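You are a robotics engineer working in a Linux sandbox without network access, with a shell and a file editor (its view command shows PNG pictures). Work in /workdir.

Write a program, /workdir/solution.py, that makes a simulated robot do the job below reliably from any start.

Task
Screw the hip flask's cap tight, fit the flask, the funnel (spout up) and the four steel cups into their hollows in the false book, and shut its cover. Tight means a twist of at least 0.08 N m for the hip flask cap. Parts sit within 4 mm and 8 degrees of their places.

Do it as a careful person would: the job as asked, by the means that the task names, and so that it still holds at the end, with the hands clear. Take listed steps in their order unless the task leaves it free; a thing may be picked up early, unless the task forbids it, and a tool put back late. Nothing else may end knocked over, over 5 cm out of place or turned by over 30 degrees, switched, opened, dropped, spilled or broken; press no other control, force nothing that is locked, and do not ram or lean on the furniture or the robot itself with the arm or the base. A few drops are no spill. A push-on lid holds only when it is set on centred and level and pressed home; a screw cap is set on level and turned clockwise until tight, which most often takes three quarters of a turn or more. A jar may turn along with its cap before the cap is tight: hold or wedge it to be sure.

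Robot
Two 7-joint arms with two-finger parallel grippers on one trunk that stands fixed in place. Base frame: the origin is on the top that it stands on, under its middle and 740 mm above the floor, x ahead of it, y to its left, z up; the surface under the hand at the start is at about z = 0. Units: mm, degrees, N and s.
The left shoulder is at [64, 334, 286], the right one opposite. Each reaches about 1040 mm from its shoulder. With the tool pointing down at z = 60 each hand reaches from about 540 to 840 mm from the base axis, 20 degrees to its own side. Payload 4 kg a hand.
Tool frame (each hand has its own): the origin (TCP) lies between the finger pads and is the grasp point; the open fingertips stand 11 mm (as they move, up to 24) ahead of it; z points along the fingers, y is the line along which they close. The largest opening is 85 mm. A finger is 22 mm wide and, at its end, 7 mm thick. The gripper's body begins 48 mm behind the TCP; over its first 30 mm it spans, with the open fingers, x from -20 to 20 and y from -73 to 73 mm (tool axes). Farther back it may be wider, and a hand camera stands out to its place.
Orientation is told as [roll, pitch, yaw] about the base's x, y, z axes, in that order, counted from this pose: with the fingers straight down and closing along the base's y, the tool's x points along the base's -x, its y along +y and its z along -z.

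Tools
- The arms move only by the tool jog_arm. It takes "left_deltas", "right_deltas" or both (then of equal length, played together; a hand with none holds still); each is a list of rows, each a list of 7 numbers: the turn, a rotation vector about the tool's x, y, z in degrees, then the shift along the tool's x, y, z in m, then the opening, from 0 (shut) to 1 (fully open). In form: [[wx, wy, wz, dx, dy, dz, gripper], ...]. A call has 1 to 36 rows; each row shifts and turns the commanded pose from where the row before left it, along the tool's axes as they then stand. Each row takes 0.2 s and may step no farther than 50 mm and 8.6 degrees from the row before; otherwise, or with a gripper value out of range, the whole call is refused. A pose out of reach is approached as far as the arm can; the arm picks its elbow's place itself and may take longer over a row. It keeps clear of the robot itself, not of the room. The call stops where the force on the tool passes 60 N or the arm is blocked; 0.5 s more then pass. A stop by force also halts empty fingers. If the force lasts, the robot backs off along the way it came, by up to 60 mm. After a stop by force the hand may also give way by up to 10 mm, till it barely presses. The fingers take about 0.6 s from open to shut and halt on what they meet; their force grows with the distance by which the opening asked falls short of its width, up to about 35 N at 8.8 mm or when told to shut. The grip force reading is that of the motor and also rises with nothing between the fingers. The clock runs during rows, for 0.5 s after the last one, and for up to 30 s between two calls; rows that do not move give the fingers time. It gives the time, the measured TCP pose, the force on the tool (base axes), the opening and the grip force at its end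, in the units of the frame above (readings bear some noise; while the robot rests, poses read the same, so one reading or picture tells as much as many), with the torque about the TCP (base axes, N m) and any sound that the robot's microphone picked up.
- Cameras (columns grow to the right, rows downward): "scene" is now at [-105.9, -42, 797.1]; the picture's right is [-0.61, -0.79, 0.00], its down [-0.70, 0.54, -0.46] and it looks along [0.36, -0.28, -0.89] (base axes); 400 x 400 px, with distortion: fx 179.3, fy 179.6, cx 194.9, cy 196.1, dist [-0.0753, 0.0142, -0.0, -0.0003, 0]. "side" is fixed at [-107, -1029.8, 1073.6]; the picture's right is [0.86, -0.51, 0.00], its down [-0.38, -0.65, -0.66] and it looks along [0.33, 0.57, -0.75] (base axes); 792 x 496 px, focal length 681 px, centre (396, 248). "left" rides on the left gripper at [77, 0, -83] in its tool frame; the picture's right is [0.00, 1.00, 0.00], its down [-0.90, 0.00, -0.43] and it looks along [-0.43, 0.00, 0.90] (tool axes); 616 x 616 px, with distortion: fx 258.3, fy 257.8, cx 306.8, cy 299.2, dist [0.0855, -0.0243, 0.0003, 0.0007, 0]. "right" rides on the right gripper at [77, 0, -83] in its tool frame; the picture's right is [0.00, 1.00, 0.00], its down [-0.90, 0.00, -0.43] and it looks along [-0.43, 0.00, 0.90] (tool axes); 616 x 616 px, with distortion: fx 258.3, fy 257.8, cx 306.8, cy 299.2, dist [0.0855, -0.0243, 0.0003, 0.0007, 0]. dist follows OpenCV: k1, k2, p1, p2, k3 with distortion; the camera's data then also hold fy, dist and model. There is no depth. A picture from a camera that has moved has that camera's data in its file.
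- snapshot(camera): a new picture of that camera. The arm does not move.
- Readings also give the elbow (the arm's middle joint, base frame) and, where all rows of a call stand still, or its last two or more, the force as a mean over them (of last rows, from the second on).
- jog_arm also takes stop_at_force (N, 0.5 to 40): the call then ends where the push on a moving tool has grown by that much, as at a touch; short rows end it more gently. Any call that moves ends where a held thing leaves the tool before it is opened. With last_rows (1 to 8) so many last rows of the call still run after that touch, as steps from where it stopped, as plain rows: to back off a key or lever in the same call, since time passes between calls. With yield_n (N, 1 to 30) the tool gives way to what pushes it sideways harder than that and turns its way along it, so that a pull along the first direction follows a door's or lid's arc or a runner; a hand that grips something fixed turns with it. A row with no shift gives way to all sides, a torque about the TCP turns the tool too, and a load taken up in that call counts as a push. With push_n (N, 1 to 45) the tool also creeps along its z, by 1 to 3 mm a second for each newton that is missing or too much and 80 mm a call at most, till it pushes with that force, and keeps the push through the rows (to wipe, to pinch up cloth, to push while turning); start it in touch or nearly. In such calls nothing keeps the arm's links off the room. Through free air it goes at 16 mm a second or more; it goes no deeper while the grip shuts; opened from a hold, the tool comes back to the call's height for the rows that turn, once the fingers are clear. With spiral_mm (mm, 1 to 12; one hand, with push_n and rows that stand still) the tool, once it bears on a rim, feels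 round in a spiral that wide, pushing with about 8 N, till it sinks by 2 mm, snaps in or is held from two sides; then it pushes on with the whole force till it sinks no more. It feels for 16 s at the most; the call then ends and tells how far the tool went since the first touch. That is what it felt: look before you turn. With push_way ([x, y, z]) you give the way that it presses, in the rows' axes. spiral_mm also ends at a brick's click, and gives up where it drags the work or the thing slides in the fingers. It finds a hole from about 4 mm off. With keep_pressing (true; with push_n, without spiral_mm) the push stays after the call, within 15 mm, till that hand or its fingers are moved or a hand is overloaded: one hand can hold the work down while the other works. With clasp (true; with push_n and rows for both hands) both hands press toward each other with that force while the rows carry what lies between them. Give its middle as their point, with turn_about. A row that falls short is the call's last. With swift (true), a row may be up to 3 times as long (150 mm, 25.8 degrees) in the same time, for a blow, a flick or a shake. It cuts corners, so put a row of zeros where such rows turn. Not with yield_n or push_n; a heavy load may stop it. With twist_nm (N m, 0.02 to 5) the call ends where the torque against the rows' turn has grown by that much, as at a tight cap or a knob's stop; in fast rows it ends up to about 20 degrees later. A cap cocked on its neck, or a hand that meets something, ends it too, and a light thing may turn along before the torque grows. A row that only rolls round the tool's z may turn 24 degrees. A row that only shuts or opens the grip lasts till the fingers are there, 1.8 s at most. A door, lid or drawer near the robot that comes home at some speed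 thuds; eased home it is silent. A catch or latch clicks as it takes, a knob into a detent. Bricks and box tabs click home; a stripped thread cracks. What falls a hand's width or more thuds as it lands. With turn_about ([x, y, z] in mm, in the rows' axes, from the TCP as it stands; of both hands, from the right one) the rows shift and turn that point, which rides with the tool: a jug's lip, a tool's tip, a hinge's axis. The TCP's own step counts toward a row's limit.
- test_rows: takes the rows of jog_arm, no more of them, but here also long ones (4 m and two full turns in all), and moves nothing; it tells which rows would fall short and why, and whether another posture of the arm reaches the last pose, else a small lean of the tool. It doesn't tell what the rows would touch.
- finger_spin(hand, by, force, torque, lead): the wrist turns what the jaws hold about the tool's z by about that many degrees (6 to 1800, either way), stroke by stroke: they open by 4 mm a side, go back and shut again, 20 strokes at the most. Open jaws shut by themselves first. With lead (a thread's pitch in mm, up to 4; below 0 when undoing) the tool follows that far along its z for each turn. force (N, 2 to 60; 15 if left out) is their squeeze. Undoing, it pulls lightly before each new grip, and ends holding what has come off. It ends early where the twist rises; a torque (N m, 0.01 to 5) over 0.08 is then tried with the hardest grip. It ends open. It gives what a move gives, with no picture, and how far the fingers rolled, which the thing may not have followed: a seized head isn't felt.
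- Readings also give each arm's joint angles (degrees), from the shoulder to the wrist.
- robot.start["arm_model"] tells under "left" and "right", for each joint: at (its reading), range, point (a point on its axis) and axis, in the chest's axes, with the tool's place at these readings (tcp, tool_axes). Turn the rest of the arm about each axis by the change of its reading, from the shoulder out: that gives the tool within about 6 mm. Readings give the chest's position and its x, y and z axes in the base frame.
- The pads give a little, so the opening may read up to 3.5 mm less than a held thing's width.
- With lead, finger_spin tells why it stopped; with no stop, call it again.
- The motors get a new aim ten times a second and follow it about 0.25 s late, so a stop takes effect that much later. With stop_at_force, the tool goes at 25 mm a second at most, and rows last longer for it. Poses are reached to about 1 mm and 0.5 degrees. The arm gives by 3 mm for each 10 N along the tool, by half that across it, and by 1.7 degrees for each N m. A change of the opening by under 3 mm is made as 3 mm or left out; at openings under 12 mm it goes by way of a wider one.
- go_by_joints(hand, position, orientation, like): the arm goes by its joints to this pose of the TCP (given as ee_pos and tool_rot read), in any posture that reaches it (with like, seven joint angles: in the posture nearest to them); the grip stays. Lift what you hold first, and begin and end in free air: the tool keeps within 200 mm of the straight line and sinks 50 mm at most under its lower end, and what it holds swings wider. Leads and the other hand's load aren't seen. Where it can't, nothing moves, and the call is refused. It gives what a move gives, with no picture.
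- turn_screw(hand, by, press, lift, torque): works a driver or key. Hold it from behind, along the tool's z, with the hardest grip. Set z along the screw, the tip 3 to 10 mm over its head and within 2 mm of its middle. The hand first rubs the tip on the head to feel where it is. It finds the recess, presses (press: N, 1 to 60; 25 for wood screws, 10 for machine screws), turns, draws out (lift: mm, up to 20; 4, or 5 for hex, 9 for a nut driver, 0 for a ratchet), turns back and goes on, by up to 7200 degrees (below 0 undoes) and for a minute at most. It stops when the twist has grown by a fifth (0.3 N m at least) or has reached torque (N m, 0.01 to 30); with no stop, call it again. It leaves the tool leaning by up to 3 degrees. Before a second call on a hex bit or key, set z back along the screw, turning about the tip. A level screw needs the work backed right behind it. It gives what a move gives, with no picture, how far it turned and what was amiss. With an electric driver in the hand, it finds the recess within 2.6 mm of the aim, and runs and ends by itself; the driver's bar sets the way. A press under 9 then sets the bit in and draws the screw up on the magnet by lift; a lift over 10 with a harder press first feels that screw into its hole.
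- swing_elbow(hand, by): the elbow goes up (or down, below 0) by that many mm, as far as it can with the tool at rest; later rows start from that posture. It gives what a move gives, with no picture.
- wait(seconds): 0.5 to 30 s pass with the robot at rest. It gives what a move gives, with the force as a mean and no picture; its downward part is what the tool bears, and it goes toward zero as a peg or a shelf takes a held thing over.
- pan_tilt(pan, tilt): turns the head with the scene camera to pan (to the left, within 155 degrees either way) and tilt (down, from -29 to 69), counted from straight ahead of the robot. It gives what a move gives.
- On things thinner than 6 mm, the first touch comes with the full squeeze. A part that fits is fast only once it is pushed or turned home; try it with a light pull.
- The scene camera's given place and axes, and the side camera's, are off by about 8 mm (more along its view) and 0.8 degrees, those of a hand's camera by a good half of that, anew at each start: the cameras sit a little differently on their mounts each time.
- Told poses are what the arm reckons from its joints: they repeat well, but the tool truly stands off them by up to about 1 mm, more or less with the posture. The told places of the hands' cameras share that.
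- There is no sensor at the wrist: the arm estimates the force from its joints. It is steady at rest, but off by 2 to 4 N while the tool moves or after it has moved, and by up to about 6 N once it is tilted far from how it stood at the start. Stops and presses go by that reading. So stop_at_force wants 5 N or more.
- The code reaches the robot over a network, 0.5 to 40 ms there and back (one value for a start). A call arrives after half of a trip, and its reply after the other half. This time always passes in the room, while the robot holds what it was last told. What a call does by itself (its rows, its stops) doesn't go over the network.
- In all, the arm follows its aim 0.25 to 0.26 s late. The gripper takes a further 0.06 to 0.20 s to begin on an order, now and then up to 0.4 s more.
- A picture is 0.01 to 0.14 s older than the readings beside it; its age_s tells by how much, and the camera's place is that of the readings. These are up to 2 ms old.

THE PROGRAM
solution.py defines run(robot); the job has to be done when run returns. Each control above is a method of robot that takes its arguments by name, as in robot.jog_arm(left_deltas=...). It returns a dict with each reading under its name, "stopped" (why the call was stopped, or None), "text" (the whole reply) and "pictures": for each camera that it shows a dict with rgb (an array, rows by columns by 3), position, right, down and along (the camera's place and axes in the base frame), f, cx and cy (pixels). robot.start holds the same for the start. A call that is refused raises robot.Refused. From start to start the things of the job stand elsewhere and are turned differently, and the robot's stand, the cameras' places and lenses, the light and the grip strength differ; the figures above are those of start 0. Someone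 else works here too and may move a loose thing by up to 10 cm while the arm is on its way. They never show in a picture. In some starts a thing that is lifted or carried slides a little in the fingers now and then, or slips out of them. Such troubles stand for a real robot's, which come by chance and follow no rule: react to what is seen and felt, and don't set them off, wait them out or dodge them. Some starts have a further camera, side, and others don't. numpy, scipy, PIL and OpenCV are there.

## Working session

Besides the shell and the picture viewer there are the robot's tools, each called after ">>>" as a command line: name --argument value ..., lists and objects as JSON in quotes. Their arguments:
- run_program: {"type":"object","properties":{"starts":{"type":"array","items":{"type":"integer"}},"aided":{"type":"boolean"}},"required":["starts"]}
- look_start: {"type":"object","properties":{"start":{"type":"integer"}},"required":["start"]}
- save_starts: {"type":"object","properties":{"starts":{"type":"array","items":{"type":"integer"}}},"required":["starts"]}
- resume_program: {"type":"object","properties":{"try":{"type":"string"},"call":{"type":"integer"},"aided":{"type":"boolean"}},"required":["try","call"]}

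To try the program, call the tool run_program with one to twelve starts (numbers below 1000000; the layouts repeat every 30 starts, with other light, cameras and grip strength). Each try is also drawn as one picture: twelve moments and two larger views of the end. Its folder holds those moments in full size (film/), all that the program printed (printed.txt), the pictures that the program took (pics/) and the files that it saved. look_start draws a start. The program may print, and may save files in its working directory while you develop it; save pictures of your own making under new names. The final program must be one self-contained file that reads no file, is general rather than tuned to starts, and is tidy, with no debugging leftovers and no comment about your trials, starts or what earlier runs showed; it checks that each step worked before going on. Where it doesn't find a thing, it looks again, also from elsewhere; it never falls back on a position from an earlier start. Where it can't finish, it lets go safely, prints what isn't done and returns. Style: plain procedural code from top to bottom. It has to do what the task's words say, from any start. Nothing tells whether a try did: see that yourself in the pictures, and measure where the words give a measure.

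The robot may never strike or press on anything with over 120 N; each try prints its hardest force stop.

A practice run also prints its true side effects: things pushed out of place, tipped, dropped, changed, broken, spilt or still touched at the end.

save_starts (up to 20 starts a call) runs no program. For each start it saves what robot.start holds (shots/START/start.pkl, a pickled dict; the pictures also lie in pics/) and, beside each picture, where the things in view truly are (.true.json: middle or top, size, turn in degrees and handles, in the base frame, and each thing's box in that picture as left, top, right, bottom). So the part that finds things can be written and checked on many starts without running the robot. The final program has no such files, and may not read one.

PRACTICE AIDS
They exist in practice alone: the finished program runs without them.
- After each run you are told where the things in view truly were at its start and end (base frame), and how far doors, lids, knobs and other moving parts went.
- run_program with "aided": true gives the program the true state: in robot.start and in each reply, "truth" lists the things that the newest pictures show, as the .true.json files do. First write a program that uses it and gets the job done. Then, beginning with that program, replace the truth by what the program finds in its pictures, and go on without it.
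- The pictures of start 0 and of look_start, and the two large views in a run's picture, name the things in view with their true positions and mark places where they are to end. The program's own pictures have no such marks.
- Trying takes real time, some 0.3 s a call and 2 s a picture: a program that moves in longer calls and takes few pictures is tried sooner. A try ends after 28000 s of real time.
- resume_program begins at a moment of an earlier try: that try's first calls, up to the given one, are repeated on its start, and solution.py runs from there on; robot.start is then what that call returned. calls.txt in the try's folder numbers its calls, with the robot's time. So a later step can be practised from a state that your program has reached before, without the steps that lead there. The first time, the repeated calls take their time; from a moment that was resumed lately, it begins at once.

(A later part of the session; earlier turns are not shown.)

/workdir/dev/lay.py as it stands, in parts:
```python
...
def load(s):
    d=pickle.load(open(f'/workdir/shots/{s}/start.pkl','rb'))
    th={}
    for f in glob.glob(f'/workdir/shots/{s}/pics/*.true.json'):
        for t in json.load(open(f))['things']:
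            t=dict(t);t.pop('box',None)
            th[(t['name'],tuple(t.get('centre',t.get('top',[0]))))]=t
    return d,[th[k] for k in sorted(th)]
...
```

View /workdir/runs/003_start3/film.png

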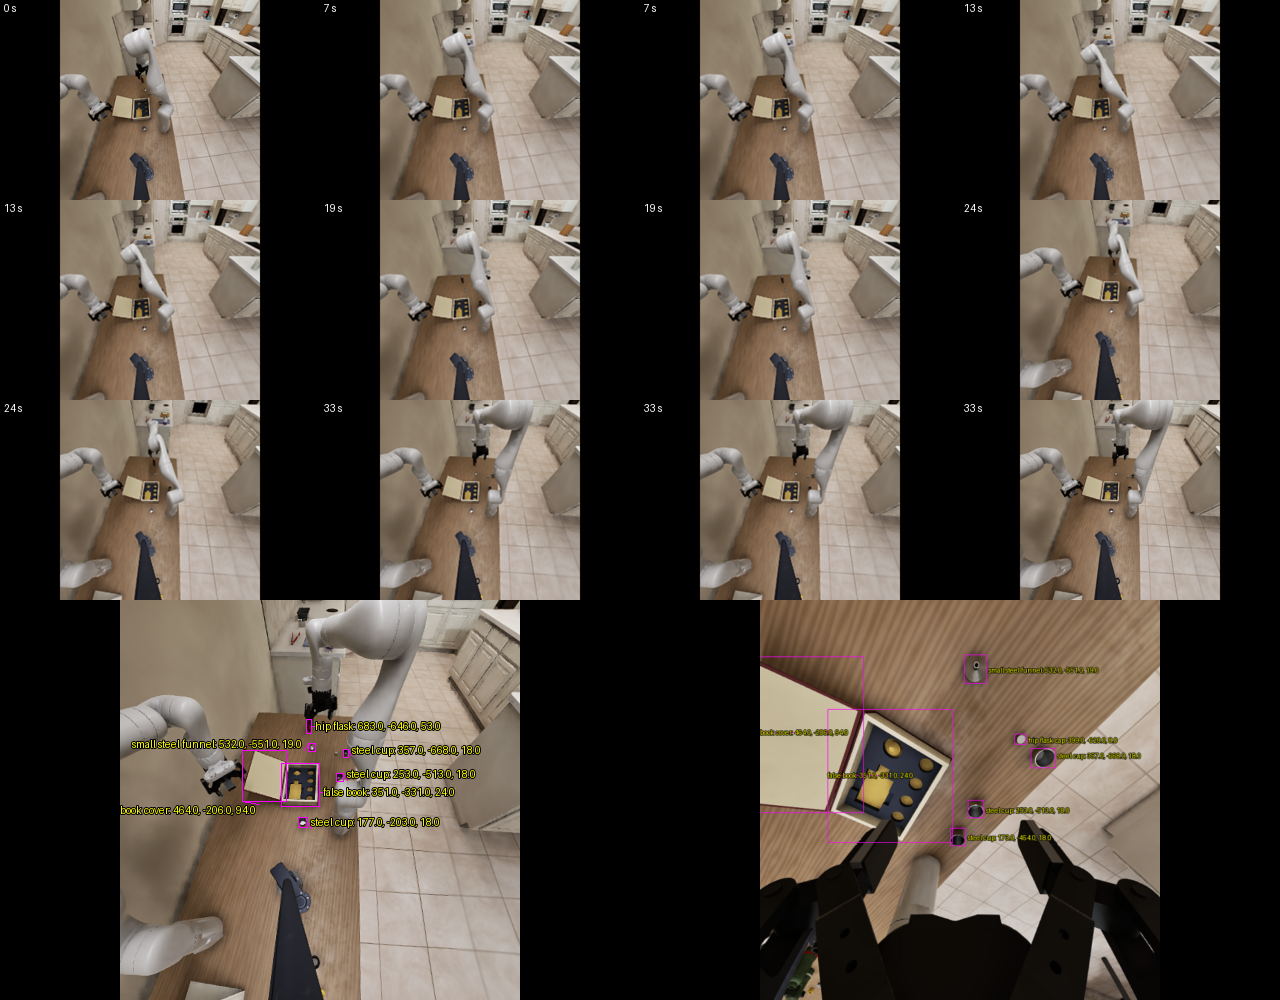

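```bash
cd /workdir; cat > dev/mont.py <<'E'
import sys,cv2,numpy as np,os
# usage: mont.py out cols size files...
out,cols,size=sys.argv[1],int(sys.argv[2]),int(sys.argv[3])
ims=[]
for f in sys.argv[4:]:
    crop=None
    if ':' in f: f,c=f.split(':'); crop=list(map(int,c.split(',')))
    im=cv2.imread(f)
    if crop: im=im[crop[1]:crop[3],crop[0]:crop[2]]
    s=size/max(im.shape[:2]); im=cv2.resize(im,None,fx=s,fy=s,interpolation=cv2.INTER_AREA if s<1 else cv2.INTER_CUBIC)
    cv2.putText(im,os.path.basename(f)[:-4],(3,14),0,.5,(0,255,0),1); ims.append(im)
H=max(i.shape[0] for i in ims);W=max(i.shape[1] for i in ims)
ims=[np.pad(i,((0,H-i.shape[0]),(0,W-i.shape[1]),(0,0))) for i in ims]
while len(ims)%cols: ims.append(ims[0]*0)
cv2.imwrite('/workdir/v/'+out+'.png',np.vstack([np.hstack(ims[i:i+cols]) for i in range(0,len(ims),cols)]))
E
cd runs/003_start3/pics; python3 /workdir/dev/mont.py a 3 616 002_right.png 004_right.png 009_right.png 014_right.png:200,130,420,350 018_right.png:200,130,420,350 023_right.png:200,130,420,350
```

```text
(no output)
```

View /workdir/v/a.png

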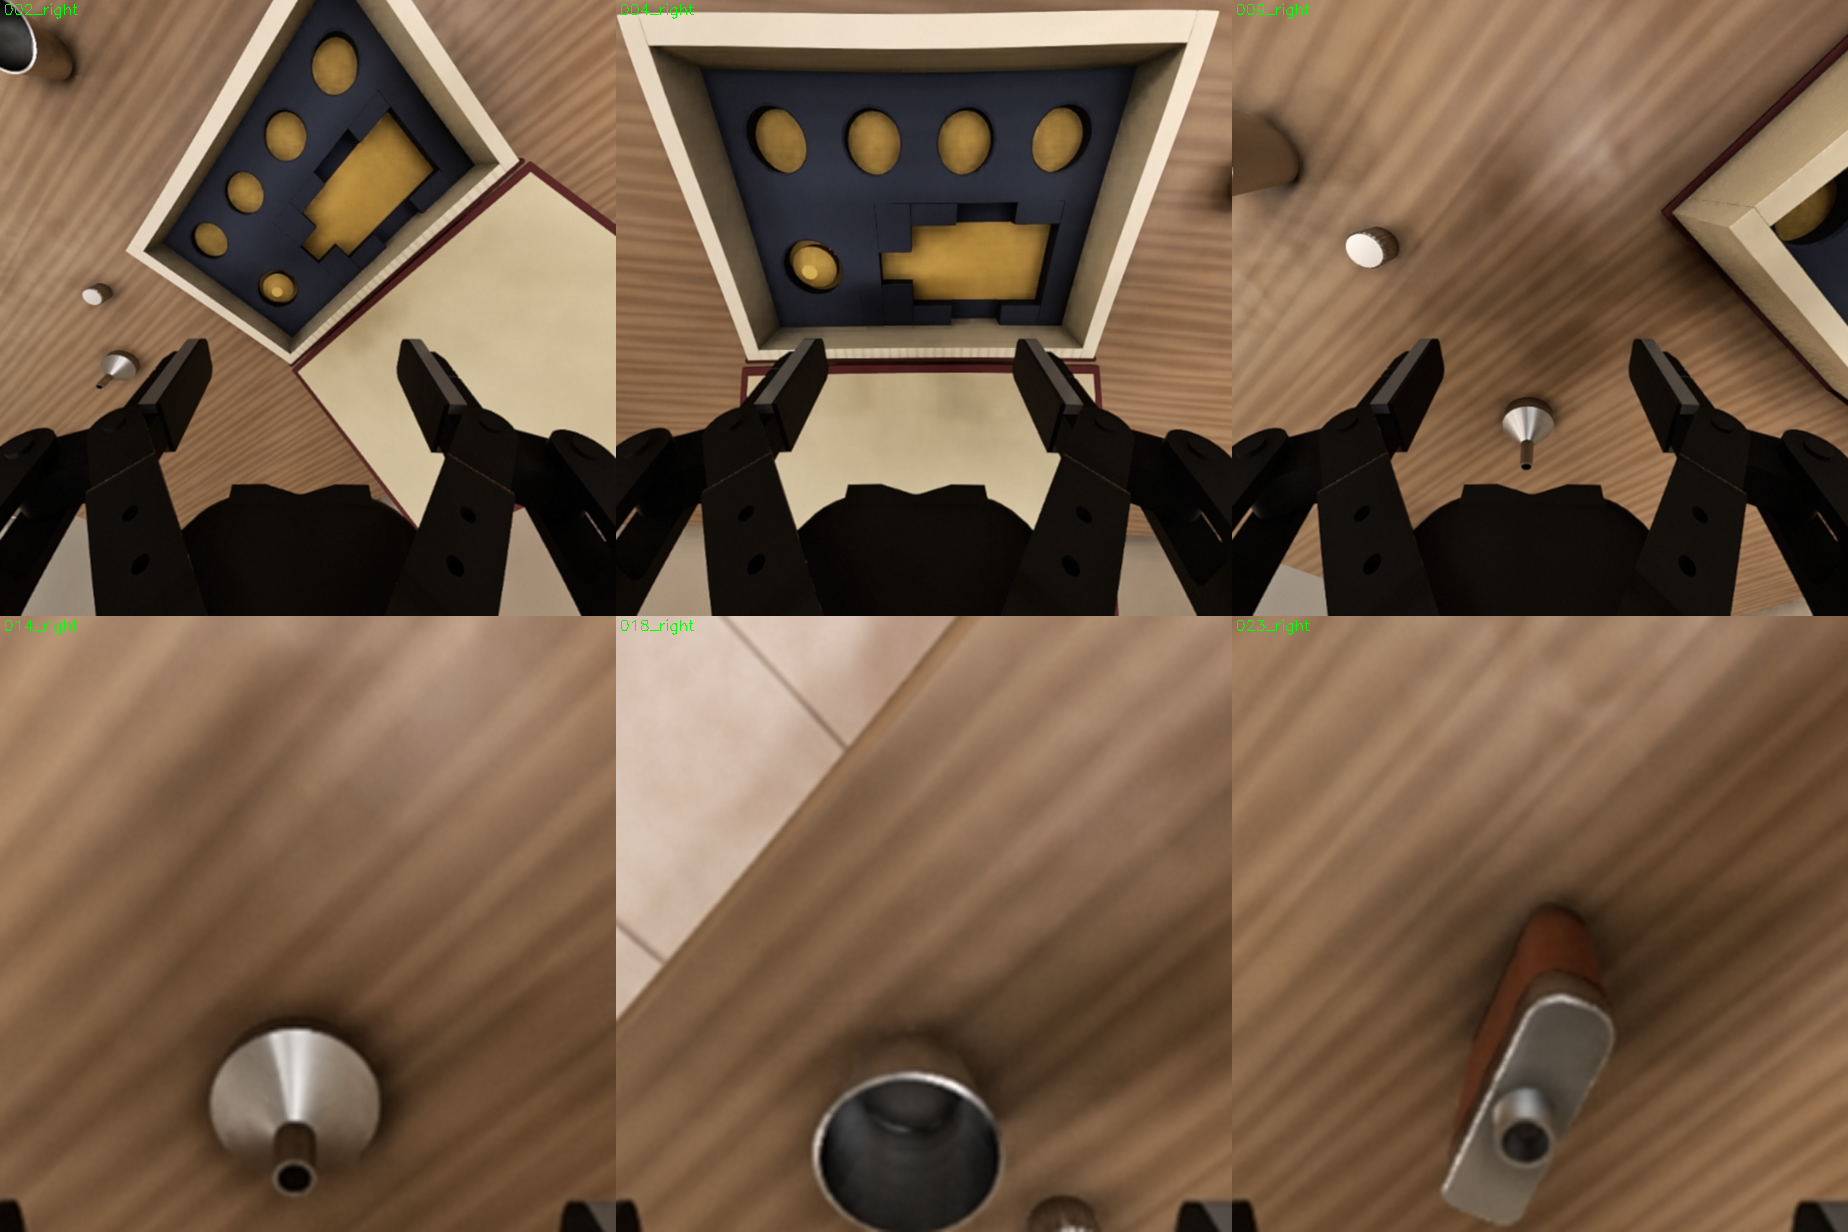

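```bash
cd /workdir; cat > dev/ex.py <<'E'
import numpy as np, time, pickle, os, sys, json
from scipy.spatial.transform import Rotation as Rot
np.set_printoptions(precision=2,suppress=True,linewidth=160)
D=np.diag([-1.,1,-1])
S={}
def init(robot):
    S.update(robot=robot,r=robot.start,g={h:(1. if robot.start[h+'_width']>84 else 0.) for h in('left','right')},pics=[])
def pose(h):
    r=S['r']
    return np.array(r[h+'_ee_pos'],float), Rot.from_euler('xyz',r[h+'_tool_rot'],degrees=True).as_matrix()@D
def jog(h,rows,**k):
    r=S['r']=S['robot'].jog_arm(**{h+'_deltas':[[float(x) for x in row] for row in rows]},**k)
    if r['stopped']: print('STOPPED',r['stopped'])
    return r
def extra(r):
    return {k:v for k,v in r.items() if not k.startswith(('left_','right_','chest','head','text','truth','pictures')) and 'allow a turn' not in k}
def go(h,p,R=None,g=None,step=40,hold=0,**k):
    p=np.array(p,float)
    p0,R0=pose(h)
    if R is None:R=R0
    if g is not None:S['g'][h]=g
    w=Rot.from_matrix(R0.T@R).as_rotvec()
    n=int(max(1,np.ceil(np.linalg.norm(p-p0)/step),np.ceil(np.degrees(np.linalg.norm(w))/8)))
    rows=[]
    for i in range(n):
        Ri=R0@Rot.from_rotvec(w*i/n).as_matrix()
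        rows.append([*np.degrees(w/n),*(Ri.T@(p-p0)/n/1000),S['g'][h]])
    rows+=[[0]*6+[S['g'][h]]]*hold
    return jog(h,rows,**k)
def grip(h,mm):
    S['g'][h]=mm/85
    return jog(h,[[0]*6+[mm/85]]*3)
def show(h,tag=''):
    r=S['r'];print(tag,r['time'],r[h+'_ee_pos'],r[h+'_tool_rot'],'F',r[h+'_wrist_force'],'T',r[h+'_wrist_torque'],'w',r[h+'_width'],r[h+'_finger_force'],{k:v for k,v in extra(r).items() if k!='time' and v})
def Rz(a,t=0): return Rot.from_euler('z',a,degrees=True).as_matrix()@D@Rot.from_euler('y',t,degrees=True).as_matrix()
def snap(h,tag=''):
    s=S['robot'].snapshot(camera=h)
    d=dict(s['pictures'][h]);d['tag']=tag;d['truth']=s.get('truth');d['cam']=h
    if h in('left','right'): d['pose']=pose(h);d['width']=S['r'][h+'_width']
    S['pics'].append(d)
    return d
def save(): pickle.dump(S['pics'],open('pics.pkl','wb'))
def truth(name,d=None):
    return [t for t in (d or S['r'])['truth'] if t['name']==name]
E
cat > solution.py <<'E'
import sys; sys.path.insert(0,'/workdir/dev')
from ex import *
def run(robot):
    init(robot); h='right'
    T0=robot.start['truth']
    log=[]
    def rec(): log.append({k:v for k,v in S['r'].items() if k not in('pictures','truth','text')})
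    def look(c,yaw,tilt,dist,tag,off=0):
        R=Rz(yaw,tilt)
        d=np.array([-np.sin(np.radians(off)),0,np.cos(np.radians(off))])
        p=np.array(c)-R@(np.array([77,0,-83])+d*dist)
        go(h,p,R,hold=2); rec(); snap(h,tag)
    b=np.array(truth('false book')[0]['centre'])
    go(h,[400,-450,250],Rz(0)); show(h,'a')
    for i in range(3): jog(h,[[0]*6+[1]]); show(h,'zero')
    for i in range(4): jog(h,[[0,0,0,0,0.0003,0,1]]); show(h,'y+.3')
    for i in range(4): jog(h,[[0,0,0,0,-0.0003,0,1]]); show(h,'y-.3')
    for i in range(3): jog(h,[[0,0,0,0.0003,0,0,1]]); show(h,'x-.3')
    for yaw,tilt,dist,off in [(0,0,300,10),(12,15,230,20),(12,-15,230,10),(60,0,240,10),(102,0,220,5),(102,20,240,20),(150,0,240,10),(192,0,220,5),(192,-20,240,10),(240,0,300,15)]:
        look(b,yaw,tilt,dist,'book',off)
    for name,i,dist in [('steel cup',0,170),('small steel funnel',0,170),('hip flask cap',0,160),('hip flask',0,210)]:
        p,R=pose(h); go(h,[p[0],p[1],170])
        c=[t for t in T0 if t['name']==name]
        c=np.array(max(c,key=lambda t:t['centre'][0])['centre'])
        go(h,[c[0],c[1],170],Rz(120)); d=snap(h,'x')
        c=np.array(min(truth(name,d),key=lambda t:np.linalg.norm(t['centre']-c))['centre'])
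        for yaw,tilt,off in [(0,0,5),(20,0,35),(110,0,35),(200,0,35),(200,-15,35)]:
            look(c,yaw,tilt,dist,name,off)
    p,R=pose(h); go(h,[p[0],p[1],170]); go(h,[450,-450,250],Rz(90))
    for w in [60,40,20,10,0]:
        grip(h,w); show(h,w); snap(h,'fingers'); 
    snap('side')
    save(); pickle.dump(log,open('log.pkl','wb'))
E
```

```text
(no output)
```

>>> run_program --starts '[27]' --aided true

```text
start 27: the program ran to its end; ended at 117 s after 100 calls; force stops 0; side effects: none; picture: runs/004_start27/film.png
truly, at the start (base frame, mm): false book middle [373.0, -325.0, 24.0], turned -61.0 degrees; hip flask middle [572.0, -615.0, 53.0], turned -54.0 degrees; small steel funnel middle [160.0, -471.0, 19.0], turned -107.0 degrees; steel cup middle [401.0, -724.0, 18.0], turned -136.0 degrees; steel cup middle [477.0, -716.0, 18.0], turned -144.0 degrees; steel cup middle [21.0, -175.0, 18.0], turned -164.0 degrees; steel cup middle [115.0, -196.0, 18.0], turned 72.0 degrees; hip flask cap middle [303.0, -573.0, 8.0], turned -125.0 degrees; book cover middle [291.0, -178.0, 94.0], turned to 150.0 degrees (shut 0.0, open 150.0)
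truly, at the end (base frame, mm): false book middle [373.0, -325.0, 24.0], turned -61.0 degrees; hip flask middle [572.0, -615.0, 53.0], turned -54.0 degrees; small steel funnel middle [160.0, -471.0, 19.0], turned -107.0 degrees; steel cup middle [401.0, -724.0, 18.0], turned -136.0 degrees; steel cup middle [477.0, -716.0, 18.0], turned -144.0 degrees; steel cup middle [21.0, -175.0, 18.0], turned -164.0 degrees; steel cup middle [115.0, -196.0, 18.0], turned 72.0 degrees; hip flask cap middle [303.0, -573.0, 8.0], turned -125.0 degrees; book cover middle [291.0, -178.0, 94.0], turned to 150.0 degrees (shut 0.0, open 150.0)
truly, parts that move: book cover turns from 0 (shut) to 150 (open) degrees: 150 at the start, 150 to 150 on the way, 150 at the end
a 3.1 [399.4, -450.2, 250.7] [0.0, 0.0, 0.0] F [0.1, -0.6, -0.5] T [0.15, -0.1, 0.01] w 85.1 0.1 {}
zero 4.6 [399.8, -449.3, 250.6] [0.0, 0.0, 0.0] F [-0.1, -0.4, -1.2] T [0.05, -0.15, -0.04] w 85.1 0.0 {}
zero 5.3 [399.8, -449.3, 250.5] [0.0, 0.1, 0.0] F [-0.2, -0.5, -1.1] T [0.06, -0.16, -0.04] w 85.1 0.1 {}
zero 6.0 [399.8, -449.3, 250.6] [0.0, 0.0, 0.0] F [-0.3, -0.3, -1.2] T [0.02, -0.18, -0.04] w 85.1 0.1 {}
y+.3 6.7 [399.8, -449.3, 250.6] [0.0, 0.0, 0.0] F [-0.3, -0.4, -1.1] T [0.05, -0.17, -0.04] w 85.1 0.1 {}
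y+.3 7.5 [399.8, -449.3, 250.6] [0.0, 0.0, 0.0] F [-0.3, -0.4, -1.1] T [0.05, -0.17, -0.04] w 85.1 0.1 {}
y+.3 8.2 [399.8, -449.3, 250.6] [0.0, 0.0, 0.0] F [-0.3, -0.4, -1.1] T [0.04, -0.18, -0.05] w 85.1 0.0 {}
y+.3 8.9 [400.2, -448.6, 250.8] [0.0, 0.0, 0.0] F [-1.0, 0.0, -1.5] T [0.06, -0.34, -0.03] w 85.1 0.1 {}
y-.3 9.6 [400.1, -448.6, 250.7] [0.0, 0.1, 0.0] F [-1.1, -0.1, -1.5] T [0.07, -0.35, -0.02] w 85.1 0.1 {}
y-.3 10.3 [399.5, -449.5, 250.4] [0.0, 0.0, 0.0] F [-0.5, -0.7, -0.7] T [0.26, -0.1, -0.12] w 85.1 0.1 {}
y-.3 11.0 [399.5, -449.4, 250.5] [0.0, 0.0, 0.0] F [-0.5, -0.7, -0.8] T [0.25, -0.11, -0.11] w 85.1 0.0 {}
y-.3 11.8 [399.5, -449.4, 250.5] [0.0, 0.0, 0.0] F [-0.5, -0.7, -0.8] T [0.26, -0.1, -0.11] w 85.1 0.1 {}
x-.3 12.5 [399.5, -449.4, 250.5] [0.0, 0.0, 0.0] F [-0.5, -0.7, -0.8] T [0.25, -0.1, -0.12] w 85.1 0.0 {}
x-.3 13.2 [399.5, -449.4, 250.5] [0.0, 0.0, 0.0] F [-0.5, -0.7, -0.8] T [0.26, -0.1, -0.12] w 85.1 0.1 {}
x-.3 13.9 [399.1, -450.2, 250.1] [0.0, 0.0, 0.0] F [-0.4, 0.1, -1.7] T [0.09, -0.11, -0.1] w 85.1 0.2 {}
60 111.5 [449.7, -450.5, 250.5] [0.2, -0.1, 89.9] F [1.7, 1.3, -1.7] T [-0.21, 0.1, 0.05] w 60.5 0.0 {}
40 112.8 [449.7, -450.5, 250.5] [0.2, -0.1, 89.9] F [1.6, 1.3, -1.8] T [-0.2, 0.1, 0.04] w 40.3 0.1 {}
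20 114.2 [449.7, -450.5, 250.5] [0.2, -0.1, 89.9] F [1.6, 1.4, -1.7] T [-0.21, 0.1, 0.05] w 20.3 0.0 {}
10 115.5 [449.6, -450.5, 250.4] [0.2, -0.1, 89.9] F [1.6, 1.4, -1.6] T [-0.22, 0.1, 0.05] w 10.4 0.1 {}
0 116.9 [449.6, -450.5, 250.4] [0.2, -0.1, 89.9] F [1.6, 1.3, -1.8] T [-0.19, 0.1, 0.04] w 0.0 22.3 {}
```

```bash
cd /workdir/runs/004_start27; python3 -c "
import pickle,cv2,os,numpy as np
P=pickle.load(open('pics.pkl','rb'));os.makedirs('p',exist_ok=True)
for i,p in enumerate(P): cv2.imwrite(f'p/{i}.png',p['rgb'][...,::-1])
print([(i,p['tag']) for i,p in enumerate(P)])
for p in P[:4]:
    t,R=p['pose'];print(np.round(R.T@(p['position']-t),2),np.round(R.T@np.array([p['right'],p['down'],p['along']]).T,4).tolist(),p['f'],p['cx'],p['cy'],p['dist'])
L=pickle.load(open('log.pkl','rb'))
for r in L[:22]: print(r['right_ee_pos'],r['right_tool_rot'],r['right_joint angles'])
"; cd p; python3 /workdir/dev/mont.py a 3 616 1.png 3.png 4.png 5.png 7.png 8.png
```

```text
[(0, 'book'), (1, 'book'), (2, 'book'), (3, 'book'), (4, 'book'), (5, 'book'), (6, 'book'), (7, 'book'), (8, 'book'), (9, 'book'), (10, 'x'), (11, 'steel cup'), (12, 'steel cup'), (13, 'steel cup'), (14, 'steel cup'), (15, 'steel cup'), (16, 'x'), (17, 'small steel funnel'), (18, 'small steel funnel'), (19, 'small steel funnel'), (20, 'small steel funnel'), (21, 'small steel funnel'), (22, 'x'), (23, 'hip flask cap'), (24, 'hip flask cap'), (25, 'hip flask cap'), (26, 'hip flask cap'), (27, 'hip flask cap'), (28, 'x'), (29, 'hip flask'), (30, 'hip flask'), (31, 'hip flask'), (32, 'hip flask'), (33, 'hip flask'), (34, 'fingers'), (35, 'fingers'), (36, 'fingers'), (37, 'fingers'), (38, 'fingers'), (39, '')]
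[ 76.85   0.4  -83.17] [[0.0005, -0.901, -0.4336], [1.0, 0.0005, 0.0], [0.0001, -0.4336, 0.901]] 258.3 306.8 299.2 [ 0.0855 -0.0243  0.0003  0.0007  0.    ]
[ 76.86   0.15 -83.44] [[0.0012, -0.9017, -0.4324], [1.0, 0.0012, 0.0004], [0.0001, -0.4324, 0.9016]] 258.3 306.8 299.2 [ 0.0855 -0.0243  0.0003  0.0007  0.    ]
[ 76.7    0.34 -83.6 ] [[0.0002, -0.9014, -0.4331], [0.9999, 0.0004, -0.0006], [0.0008, -0.4332, 0.9013]] 258.3 306.8 299.2 [ 0.0855 -0.0243  0.0003  0.0007  0.    ]
[ 76.75   0.27 -83.23] [[0.0003, -0.9019, -0.4321], [1.0, 0.0018, -0.0029], [0.0034, -0.4321, 0.9018]] 258.3 306.8 299.2 [ 0.0855 -0.0243  0.0003  0.0007  0.    ]
[397.7, -324.8, 237.0] [0.0, 0.1, 0.0] [22.9, 8.9, 25.6, 111.4, -4.4, 60.7, -175.4]
[405.1, -318.1, 152.6] [0.2, 14.9, 12.2] [19.2, 27.6, 22.1, 105.6, -7.5, 63.5, -161.8]
[371.7, -325.2, 172.8] [-0.1, -15.0, 11.8] [18.8, 2.7, 22.9, 135.6, -10.7, 27.8, -155.4]
[390.6, -293.8, 177.2] [-0.2, 0.2, 60.1] [19.3, 13.3, 15.6, 118.7, -4.3, 48.5, -121.1]
[361.1, -268.6, 160.6] [0.1, -0.2, 102.0] [16.7, 12.2, 6.6, 124.0, -2.4, 43.9, -86.5]
[364.3, -281.8, 159.1] [-0.1, 19.8, 101.8] [40.9, 16.1, 16.0, 124.0, 20.5, 47.0, -118.4]
[342.7, -307.4, 177.7] [-0.1, 0.2, 150.1] [-5.0, 7.8, -10.3, 125.7, 1.9, 46.5, -36.5]
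[315.3, -337.2, 160.7] [0.0, 0.0, -168.0] [-13.5, 6.7, -12.7, 131.6, 2.2, 41.9, 11.3]
[392.3, -321.2, 179.5] [0.4, -20.1, -168.2] [-4.3, 27.3, -12.0, 100.7, 7.8, 72.8, 0.9]
[373.7, -324.5, 230.9] [-0.4, -0.1, -120.1] [-19.1, 7.6, -22.1, 114.3, 3.2, 59.1, 55.4]
[539.8, -715.6, 105.0] [-0.3, -0.2, 0.4] [-21.5, 55.3, 39.4, 64.7, -33.6, 70.3, -120.6]
[458.1, -722.6, 74.0] [0.1, 0.0, 20.0] [-26.5, 50.3, 34.0, 80.8, -30.4, 58.3, -93.0]
[483.8, -735.4, 74.1] [0.1, 0.1, 109.9] [-37.6, 50.2, 12.1, 73.4, -10.8, 57.3, -18.8]
[496.1, -708.7, 74.4] [0.0, -0.1, -160.2] [-46.5, 49.8, -10.3, 74.8, 9.6, 56.3, 54.2]
[509.3, -704.3, 66.6] [0.1, -14.7, -160.0] [-35.2, 56.8, -3.4, 61.9, 15.6, 71.0, 46.8]
[221.6, -470.8, 106.0] [0.0, 0.0, 0.0] [-30.6, 10.6, 12.4, 144.0, -5.2, 25.7, -132.5]
[210.8, -471.7, 101.3] [0.0, 0.1, 2.6] [-56.1, 11.8, -14.5, 144.8, 7.4, 24.0, -142.3]
[196.4, -480.2, 93.8] [0.1, 0.3, 41.2] [-103.3, 44.4, -86.2, 144.9, 61.8, 52.7, -169.0]
[195.3, -479.1, 92.3] [0.6, -0.1, 60.9] [-103.3, 45.3, -86.4, 144.9, 61.9, 53.3, -149.5]
[192.7, -460.0, 68.0] [0.2, -15.1, -160.1] [-75.2, 71.5, -94.8, 143.1, 64.0, 88.7, -45.9]
[365.7, -572.0, 84.4] [0.1, 0.1, 0.1] [-66.5, 36.9, -40.3, 113.9, 35.3, 42.2, -175.4]
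[289.4, -577.5, 55.6] [-0.1, -0.3, 20.1] [-71.5, 34.3, -32.6, 125.3, 37.2, 29.8, -149.6]
```

View /workdir/v/a.png

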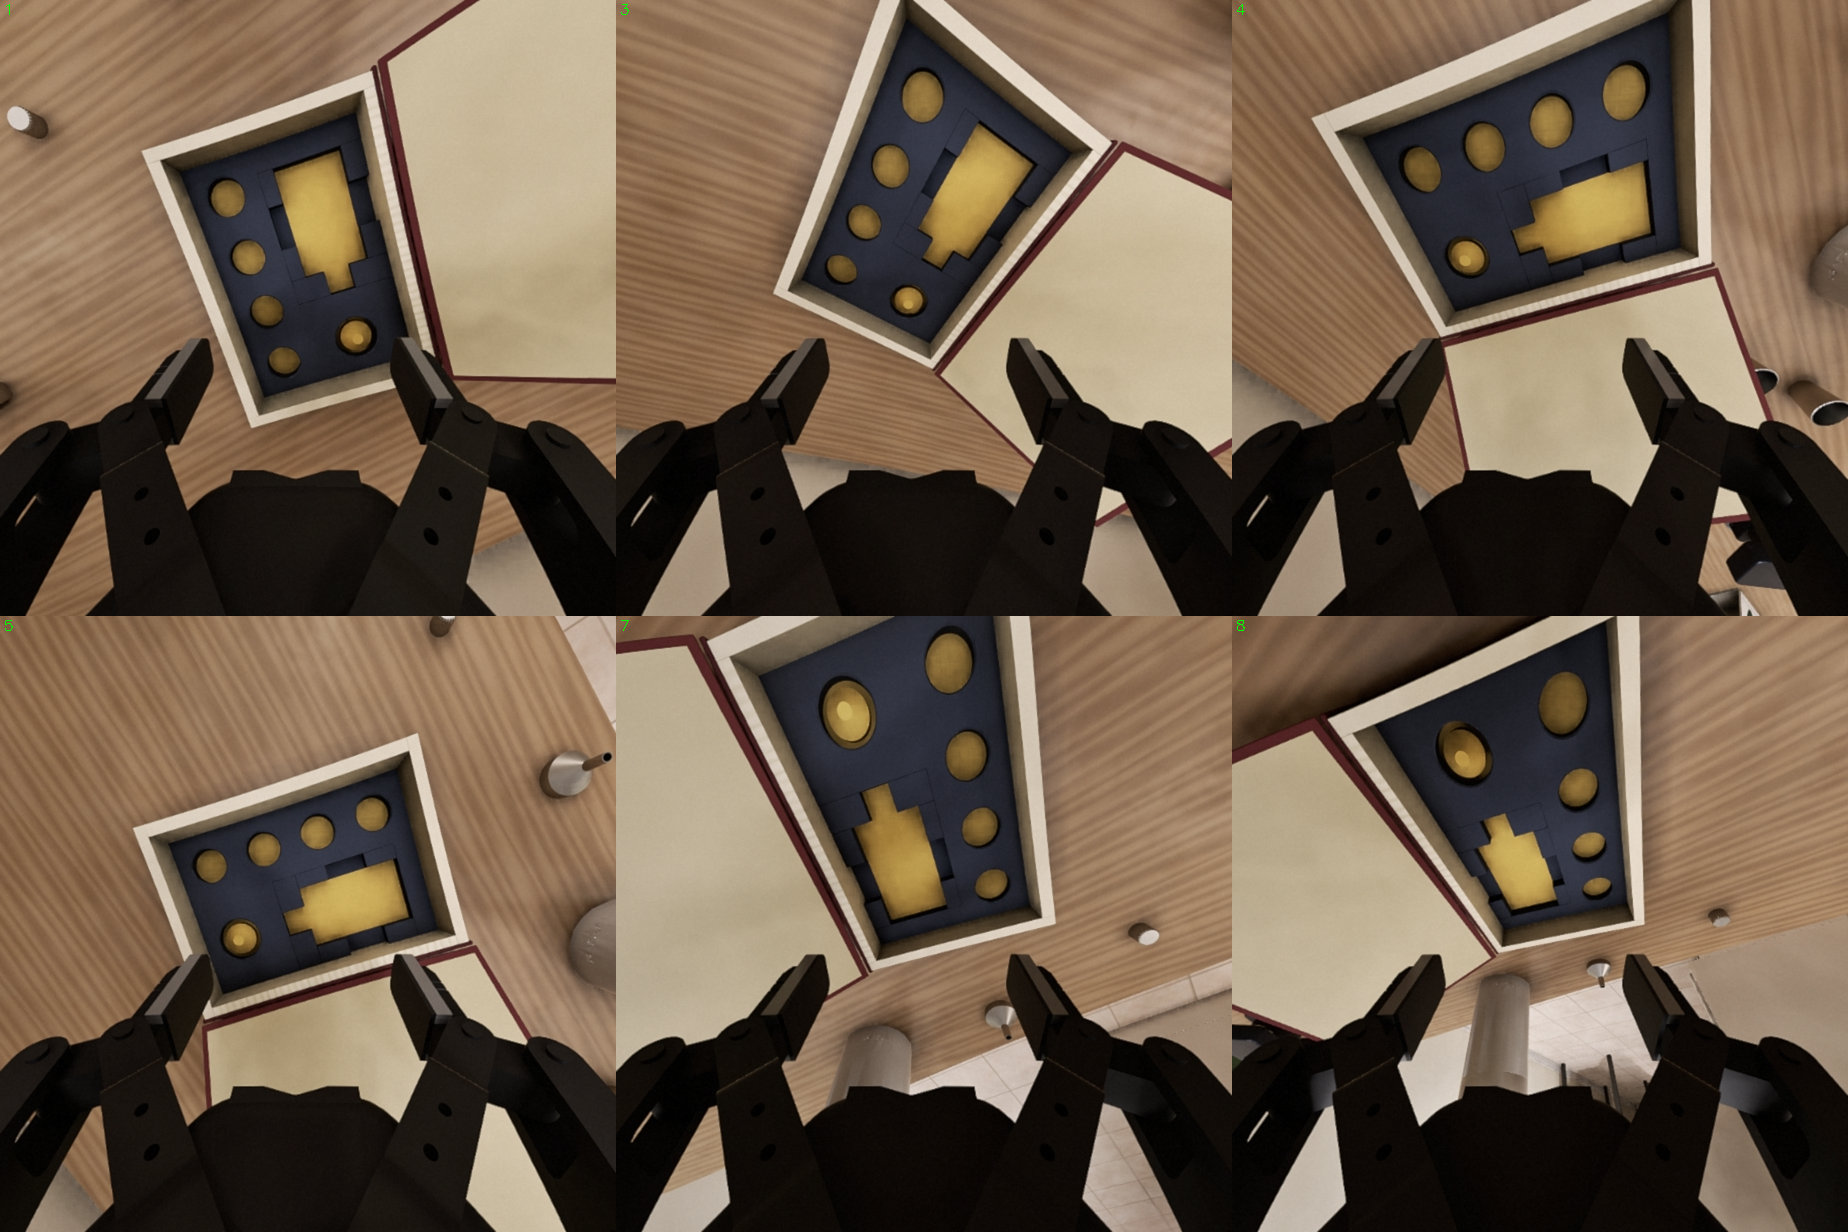

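```bash
cd /workdir; cat > dev/cam.py <<'E'
import numpy as np,cv2,pickle
from scipy.spatial.transform import Rotation as Rot
from scipy.optimize import least_squares
from scipy.ndimage import map_coordinates
np.set_printoptions(precision=2,suppress=True,linewidth=160)
def cam(p,m=np.zeros(6)):
    R=np.array([p['right'],p['down'],p['along']]).T
    return np.array(p['position'])+R@m[:3],R@Rot.from_rotvec(np.radians(m[3:])).as_matrix()
def proj(p,X,m=np.zeros(6)):
    t,R=cam(p,m);c=(X-t)@R
    x,y=c[...,0]/c[...,2],c[...,1]/c[...,2]
    k1,k2,p1,p2,k3=p.get('dist',np.zeros(5));r=x*x+y*y;s=1+r*(k1+r*(k2+r*k3))
    return np.stack([p['f']*(x*s+2*p1*x*y+p2*(r+2*x*x))+p['cx'],p.get('fy',p['f'])*(y*s+p1*(r+2*y*y)+2*p2*x*y)+p['cy']],-1)
def rz(a):return Rot.from_euler('z',a,degrees=True).as_matrix()
def ortho(p,c,yaw,z,hx,hy,res,m=np.zeros(6)):
    Y,X=np.mgrid[hy:-hy:-res,-hx:hx:res]
    W=np.stack([X,Y,0*X+z],-1)@rz(yaw).T+[c[0],c[1],0]
    uv=proj(p,W,m).astype(np.float32)
    return cv2.remap(p['rgb'],uv[...,0],uv[...,1],cv2.INTER_CUBIC)
E
cat > dev/m1.py <<'E'
from cam import *
P=pickle.load(open('/workdir/runs/004_start27/pics.pkl','rb'))
ims=[]
for i,z in[(4,47),(4,6),(7,6)]:
    im=ortho(P[i],[373,-325],-61,z,100,130,1/3)[...,::-1].copy()
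    for x in range(-100,100,20): cv2.line(im,((x+100)*3,0),((x+100)*3,780),(0,255,0) if x else (0,0,255),1); cv2.putText(im,str(x),((x+100)*3,12),0,.4,(0,0,255))
    for y in range(-120,130,20): cv2.line(im,(0,(130-y)*3),(600,(130-y)*3),(0,255,0) if y else (0,0,255),1); cv2.putText(im,str(y),(0,(130-y)*3),0,.4,(0,0,255))
    ims.append(im)
cv2.imwrite('/workdir/v/a.png',np.hstack(ims))
E
python3 dev/m1.py
```

```text
(no output)
```

View /workdir/v/a.png

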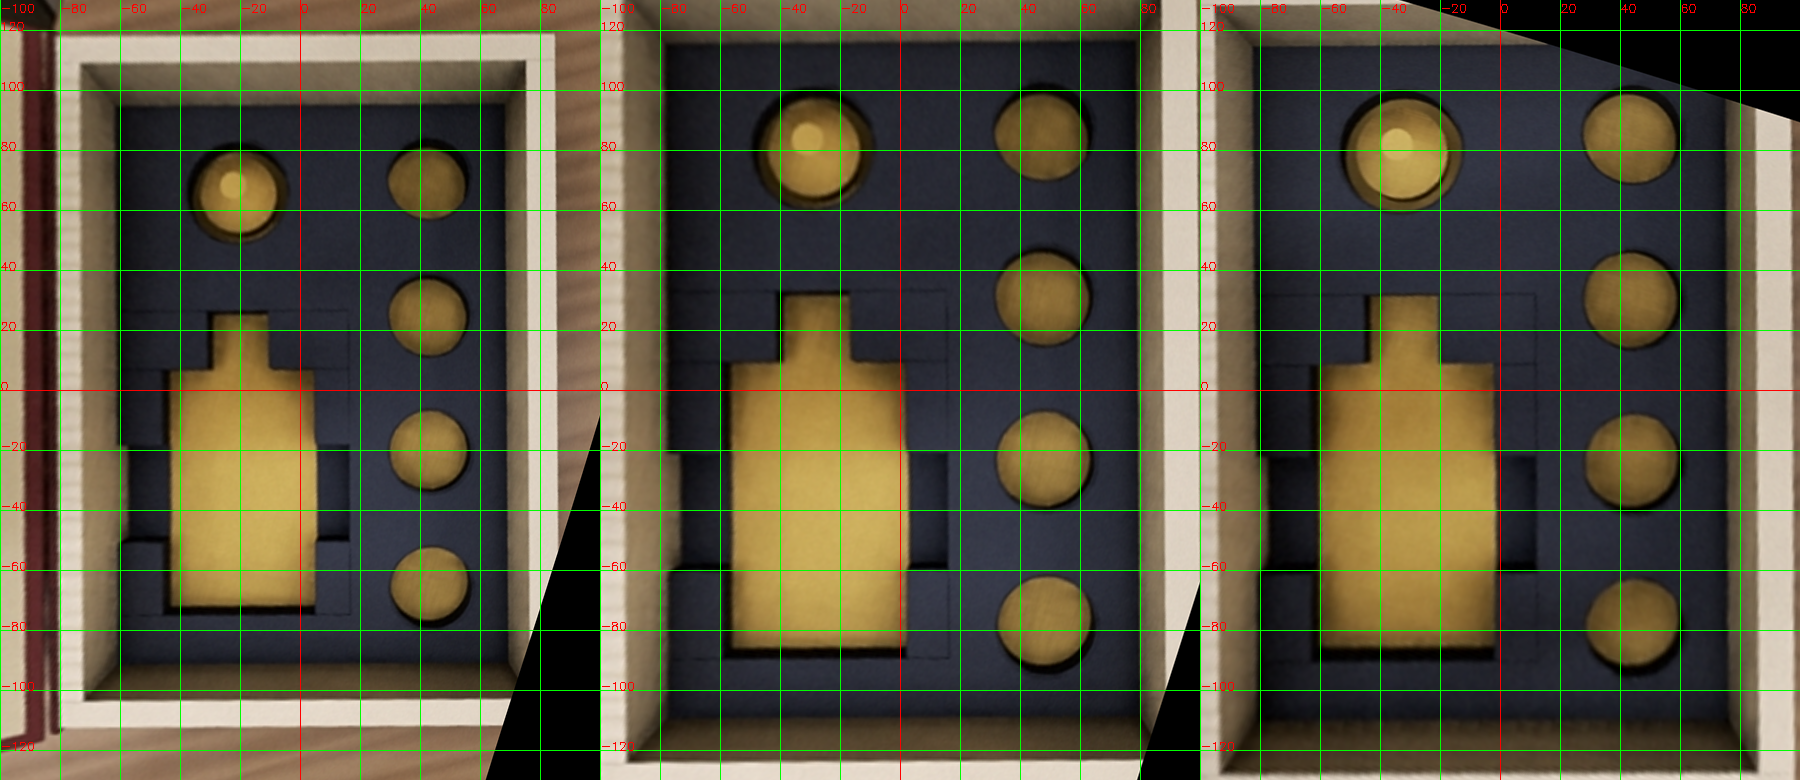

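```bash
cd /workdir; cat > dev/m2.py <<'E'
from cam import *
import sys
P=pickle.load(open('/workdir/runs/004_start27/pics.pkl','rb'))[:10]
mode=sys.argv[1]
if 't' in mode:
    A=pickle.load(open('/workdir/runs/004_start27/pics.pkl','rb'))[:35]
    tt=np.mean([p['pose'][1].T@(p['position']-p['pose'][0]) for p in A],0)
    RR=Rot.from_matrix([p['pose'][1].T@cam(p)[1] for p in A]).mean().as_matrix()
    print(tt,RR.tolist())
    for p in P:
        t,R=p['pose'];p['position']=t+R@tt;p['right'],p['down'],p['along']=(R@RR).T
dark=np.max([p['rgb'].max(2) for p in P],0)<135
dark=cv2.dilate(dark.astype(np.uint8),np.ones((25,25)));dark[:320]=0
for p in P:
    g=p['rgb'].astype(np.float32); p['L']=cv2.GaussianBlur(g[...,1],(0,0),.6);p['B']=cv2.GaussianBlur(g[...,2],(0,0),.6)
G=dict(H=47,xo0=-84,xo1=85,yo=118,xi=76,yi=108,zi=13,zf=6,cx=45,pitch=54,rt=17,rf=16,fx=-31,fw=30,fy0=-91,fy1=7,nw=11.5,fy2=29,ux=-31,uy=77,ur=5.5,uz=20,fwf=30,fy0f=-91,fy1f=7,nwf=11.5,fy2f=29)
K=list(G)
def line(a,b,n):
    a,b=np.array(a,float),np.array(b,float);s=np.linspace(.1,.9,n)[:,None];return a+(b-a)*s,np.tile((b-a)/np.linalg.norm(b-a),(n,1))
def poly(v,z,n):
    L=[line([*v[i],z],[*v[(i+1)%len(v)],z],n) for i in range(len(v))];return np.vstack([l[0] for l in L]),np.vstack([l[1] for l in L])
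def rect(x0,x1,y0,y1,z,n=20):return poly([(x0,y0),(x1,y0),(x1,y1),(x0,y1)],z,n)
def circ(x,y,r,z,n=24):
    a=np.arange(n)*2*np.pi/n;return np.c_[x+r*np.cos(a),y+r*np.sin(a),0*a+z],np.c_[-np.sin(a),np.cos(a),0*a]
def model(g):
    g=type('g',(),g);E=[]
    E.append(('out',*rect(g.xo0,g.xo1,-g.yo,g.yo,g.H),1))
    E.append(('in',*rect(-g.xi,g.xi,-g.yi,g.yi,g.H),-1))
    E.append(('ins',*rect(-g.xi,g.xi,-g.yi,g.yi,g.zi),-1))
    for k in range(4):
        E.append(('top',*circ(g.cx,(k-1.5)*g.pitch,g.rt,g.zi),1));E.append(('flo',*circ(g.cx,(k-1.5)*g.pitch,g.rf,g.zf),1))
    for nm,z,w,y0,y1,nw,y2 in[('top',g.zi,g.fw,g.fy0,g.fy1,g.nw,g.fy2),('flo',g.zf,g.fwf,g.fy0f,g.fy1f,g.nwf,g.fy2f)]:
        E.append((nm+'F',*poly([(g.fx+a,b) for a,b in[(-w,y0),(w,y0),(w,y1),(nw,y1),(nw,y2),(-nw,y2),(-nw,y1),(-w,y1)]],z,8),1))
    E.append(('peg',*circ(g.ux,g.uy,g.ur,g.uz),1))
    return E
x=np.r_[373,-325,-61,np.zeros(6),[G[k] for k in K],np.zeros(6*len(P)),np.zeros(4)]
nk=len(K)
def pr(x,i,X):
    p=dict(P[i]);p['f']*=1+x[-4]/100;p['fy']*=1+x[-4]/100;p['cx']+=x[-3];p['cy']+=x[-2];p['dist']=p['dist']+[x[-1]/100,0,0,0,0]
    return proj(p,X@rz(x[2]).T+[x[0],x[1],0],x[3:9]+x[9+nk+6*i:15+nk+6*i])
for rad in[8,6,4,3,2,2]:
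    g=dict(zip(K,x[9:]));E=model(g);obs=[]
    X=np.vstack([e[1] for e in E]);T=np.vstack([e[2] for e in E]);sg=np.concatenate([[e[3]]*len(e[1]) for e in E]);nm=np.concatenate([[e[0]]*len(e[1]) for e in E])
    N=np.cross([0,0,1],T)
    for i,p in enumerate(P):
        c=(p['position']-[x[0],x[1],0])@rz(x[2]);V=c-X;V/=np.linalg.norm(V,axis=1)[:,None];face=(V*N).sum(1)
        top=X+V*((47-X[:,2])/V[:,2])[:,None]
        ok=(X[:,2]>40)|((abs(top[:,0])<72)&(abs(top[:,1])<104))
        ok&=~(np.char.startswith(nm,'top')&(face>-.15))&~(np.char.startswith(nm,'flo')&(face<.1))
        ok&=~((X[:,2]<40)&(X[:,0]<20)&(abs(X[:,1]+43)<24))
        uv=pr(x,i,X);t=pr(x,i,X+T*.1)-uv;n=np.c_[-t[:,1],t[:,0]];n/=np.linalg.norm(n,axis=1)[:,None];n*=np.sign(((pr(x,i,X+N*.1)-uv)*n).sum(1))[:,None]
        ok&=(uv>8).all(1)&(uv<607).all(1);ok&=map_coordinates(dark,uv.T[::-1],order=0)==0
        s=np.arange(-rad,rad+.01,.1);q=uv[:,None]+n[:,None]*s[:,None]
        def gr(im):return map_coordinates(im,(q+n[:,None]*.7).transpose(2,0,1)[::-1],order=3)-map_coordinates(im,(q-n[:,None]*.7).transpose(2,0,1)[::-1],order=3)
        d=gr(p['L'])*sg[:,None];k=d.argmax(1);ok&=(d.max(1)>6)&(k>0)&(k<len(s)-1)
        obs.append((ok,(uv+n*s[k][:,None])[ok],n[ok]))
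    def res(x):
        X=np.vstack([e[1] for e in model(dict(zip(K,x[9:])))])
        return np.concatenate([((pr(x,i,X[o[0]])-o[1])*o[2]).sum(1)/.3 for i,o in enumerate(obs)]+[(x[9+nk:-4].reshape(-1,6)/([.3]*3+[.06]*3)).ravel(),(x[9:9+nk]-[G[k] for k in K])/5,[(x[9]-47)/(.05 if 'h' in mode else 5)],x[-4:]/(3 if 'i' in mode else .001)])
    r=least_squares(res,x,loss='soft_l1',max_nfev=10);x=r.x
print('rms px',np.sqrt(np.median(r.fun**2))*.3,'book',x[:3],'mount',x[3:9],'intr',x[-4:])
print({k:round(float(v),2) for k,v in zip(K,x[9:])});print(x[9+nk:-4].reshape(-1,6) if 'v' in mode else x[9+nk:-4].reshape(-1,6).std(0))
E
cd dev; (python3 m2.py hv > /tmp/a; python3 m2.py hi >> /tmp/a) & (python3 m2.py ht >/tmp/b; python3 m2.py x >> /tmp/b); wait; cat /tmp/a /tmp/b
```

```text
rms px 0.10079991613850833 book [ 373.5  -324.13  -60.3 ] mount [ 1.82  1.08 -1.06 -0.13  0.19 -0.26] intr [0. 0. 0. 0.]
{'H': 44.31, 'xo0': -84.35, 'xo1': 86.18, 'yo': 117.89, 'xi': 76.15, 'yi': 108.86, 'zi': 15.75, 'zf': 5.04, 'cx': 46.61, 'pitch': 53.52, 'rt': 16.16, 'rf': 15.84, 'fx': -28.88, 'fw': 30.0, 'fy0': -91.0, 'fy1': 6.54, 'nw': 12.52, 'fy2': 28.98, 'ux': -28.37, 'uy': 75.71, 'ur': 4.77, 'uz': 20.1, 'fwf': 29.34, 'fy0f': -89.89, 'fy1f': 5.73, 'nwf': 11.65, 'fy2f': 28.53}
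[[-0.04 -0.07  0.34  0.09 -0.07 -0.06]
 [ 0.03  0.3   0.1  -0.08 -0.11 -0.12]
 [ 0.02 -0.01 -0.36  0.2  -0.04  0.05]
 [ 0.22  0.02 -0.18  0.04  0.02 -0.06]
 [ 0.39  0.15 -0.47  0.07  0.06  0.01]
 [ 0.21  0.18  0.15 -0.24 -0.   -0.09]
 [ 0.28  0.08 -0.07  0.    0.06  0.02]
 [ 0.32  0.22 -0.4  -0.05  0.11  0.06]
 [ 0.15  0.13 -0.74  0.02  0.03  0.07]
 [ 0.09 -0.02  0.68 -0.12 -0.06 -0.06]]
rms px 0.09862441069444731 book [ 373.58 -323.76  -60.81] mount [ 3.03  3.07 -5.6  -0.08 -0.19  0.08] intr [ 0.2  -0.28 -0.15 -0.05]
{'H': 47.0, 'xo0': -85.03, 'xo1': 86.89, 'yo': 118.88, 'xi': 76.76, 'yi': 109.76, 'zi': 18.22, 'zf': 7.87, 'cx': 46.9, 'pitch': 53.89, 'rt': 16.2, 'rf': 15.91, 'fx': -28.96, 'fw': 30.0, 'fy0': -91.0, 'fy1': 6.31, 'nw': 12.14, 'fy2': 28.97, 'ux': -28.96, 'uy': 75.87, 'ur': 5.03, 'uz': 24.45, 'fwf': 29.81, 'fy0f': -90.47, 'fy1f': 5.87, 'nwf': 11.89, 'fy2f': 28.68}
[0.09 0.08 0.14 0.06 0.02 0.03]
[ 76.78  -0.03 -83.43] [[0.0007376998565306603, -0.90275580303256, -0.4301527820321034], [0.9999993054697505, 0.001061343069127918, -0.0005124557591989765], [0.0009191620842902148, -0.4301521052394446, 0.9027559589939771]]
rms px 0.10337078661047407 book [ 373.27 -324.32  -60.3 ] mount [ 1.82  1.01 -1.02 -0.13  0.19 -0.27] intr [-0.02 -0.   -0.   -0.01]
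{'H': 44.33, 'xo0': -84.34, 'xo1': 86.19, 'yo': 117.9, 'xi': 76.15, 'yi': 108.86, 'zi': 15.77, 'zf': 4.99, 'cx': 46.63, 'pitch': 53.53, 'rt': 16.18, 'rf': 15.84, 'fx': -28.93, 'fw': 30.0, 'fy0': -91.0, 'fy1': 6.53, 'nw': 12.53, 'fy2': 28.99, 'ux': -28.66, 'uy': 75.81, 'ur': 4.94, 'uz': 20.15, 'fwf': 29.38, 'fy0f': -89.87, 'fy1f': 5.74, 'nwf': 11.64, 'fy2f': 28.55}
[0.09 0.09 0.44 0.1  0.08 0.07]
rms px 0.08260496625460997 book [ 373.59 -323.78  -60.94] mount [ 3.2   3.04 -4.98 -0.07 -0.21  0.22] intr [ 0. -0. -0. -0.]
{'H': 46.55, 'xo0': -85.1, 'xo1': 86.93, 'yo': 118.93, 'xi': 76.81, 'yi': 109.81, 'zi': 17.78, 'zf': 7.15, 'cx': 46.99, 'pitch': 53.97, 'rt': 16.28, 'rf': 15.93, 'fx': -29.02, 'fw': 29.97, 'fy0': -91.0, 'fy1': 6.45, 'nw': 12.22, 'fy2': 29.13, 'ux': -28.98, 'uy': 75.97, 'ur': 4.93, 'uz': 23.89, 'fwf': 29.86, 'fy0f': -90.61, 'fy1f': 5.86, 'nwf': 11.89, 'fy2f': 28.73}
[0.11 0.11 0.16 0.06 0.02 0.03]
```

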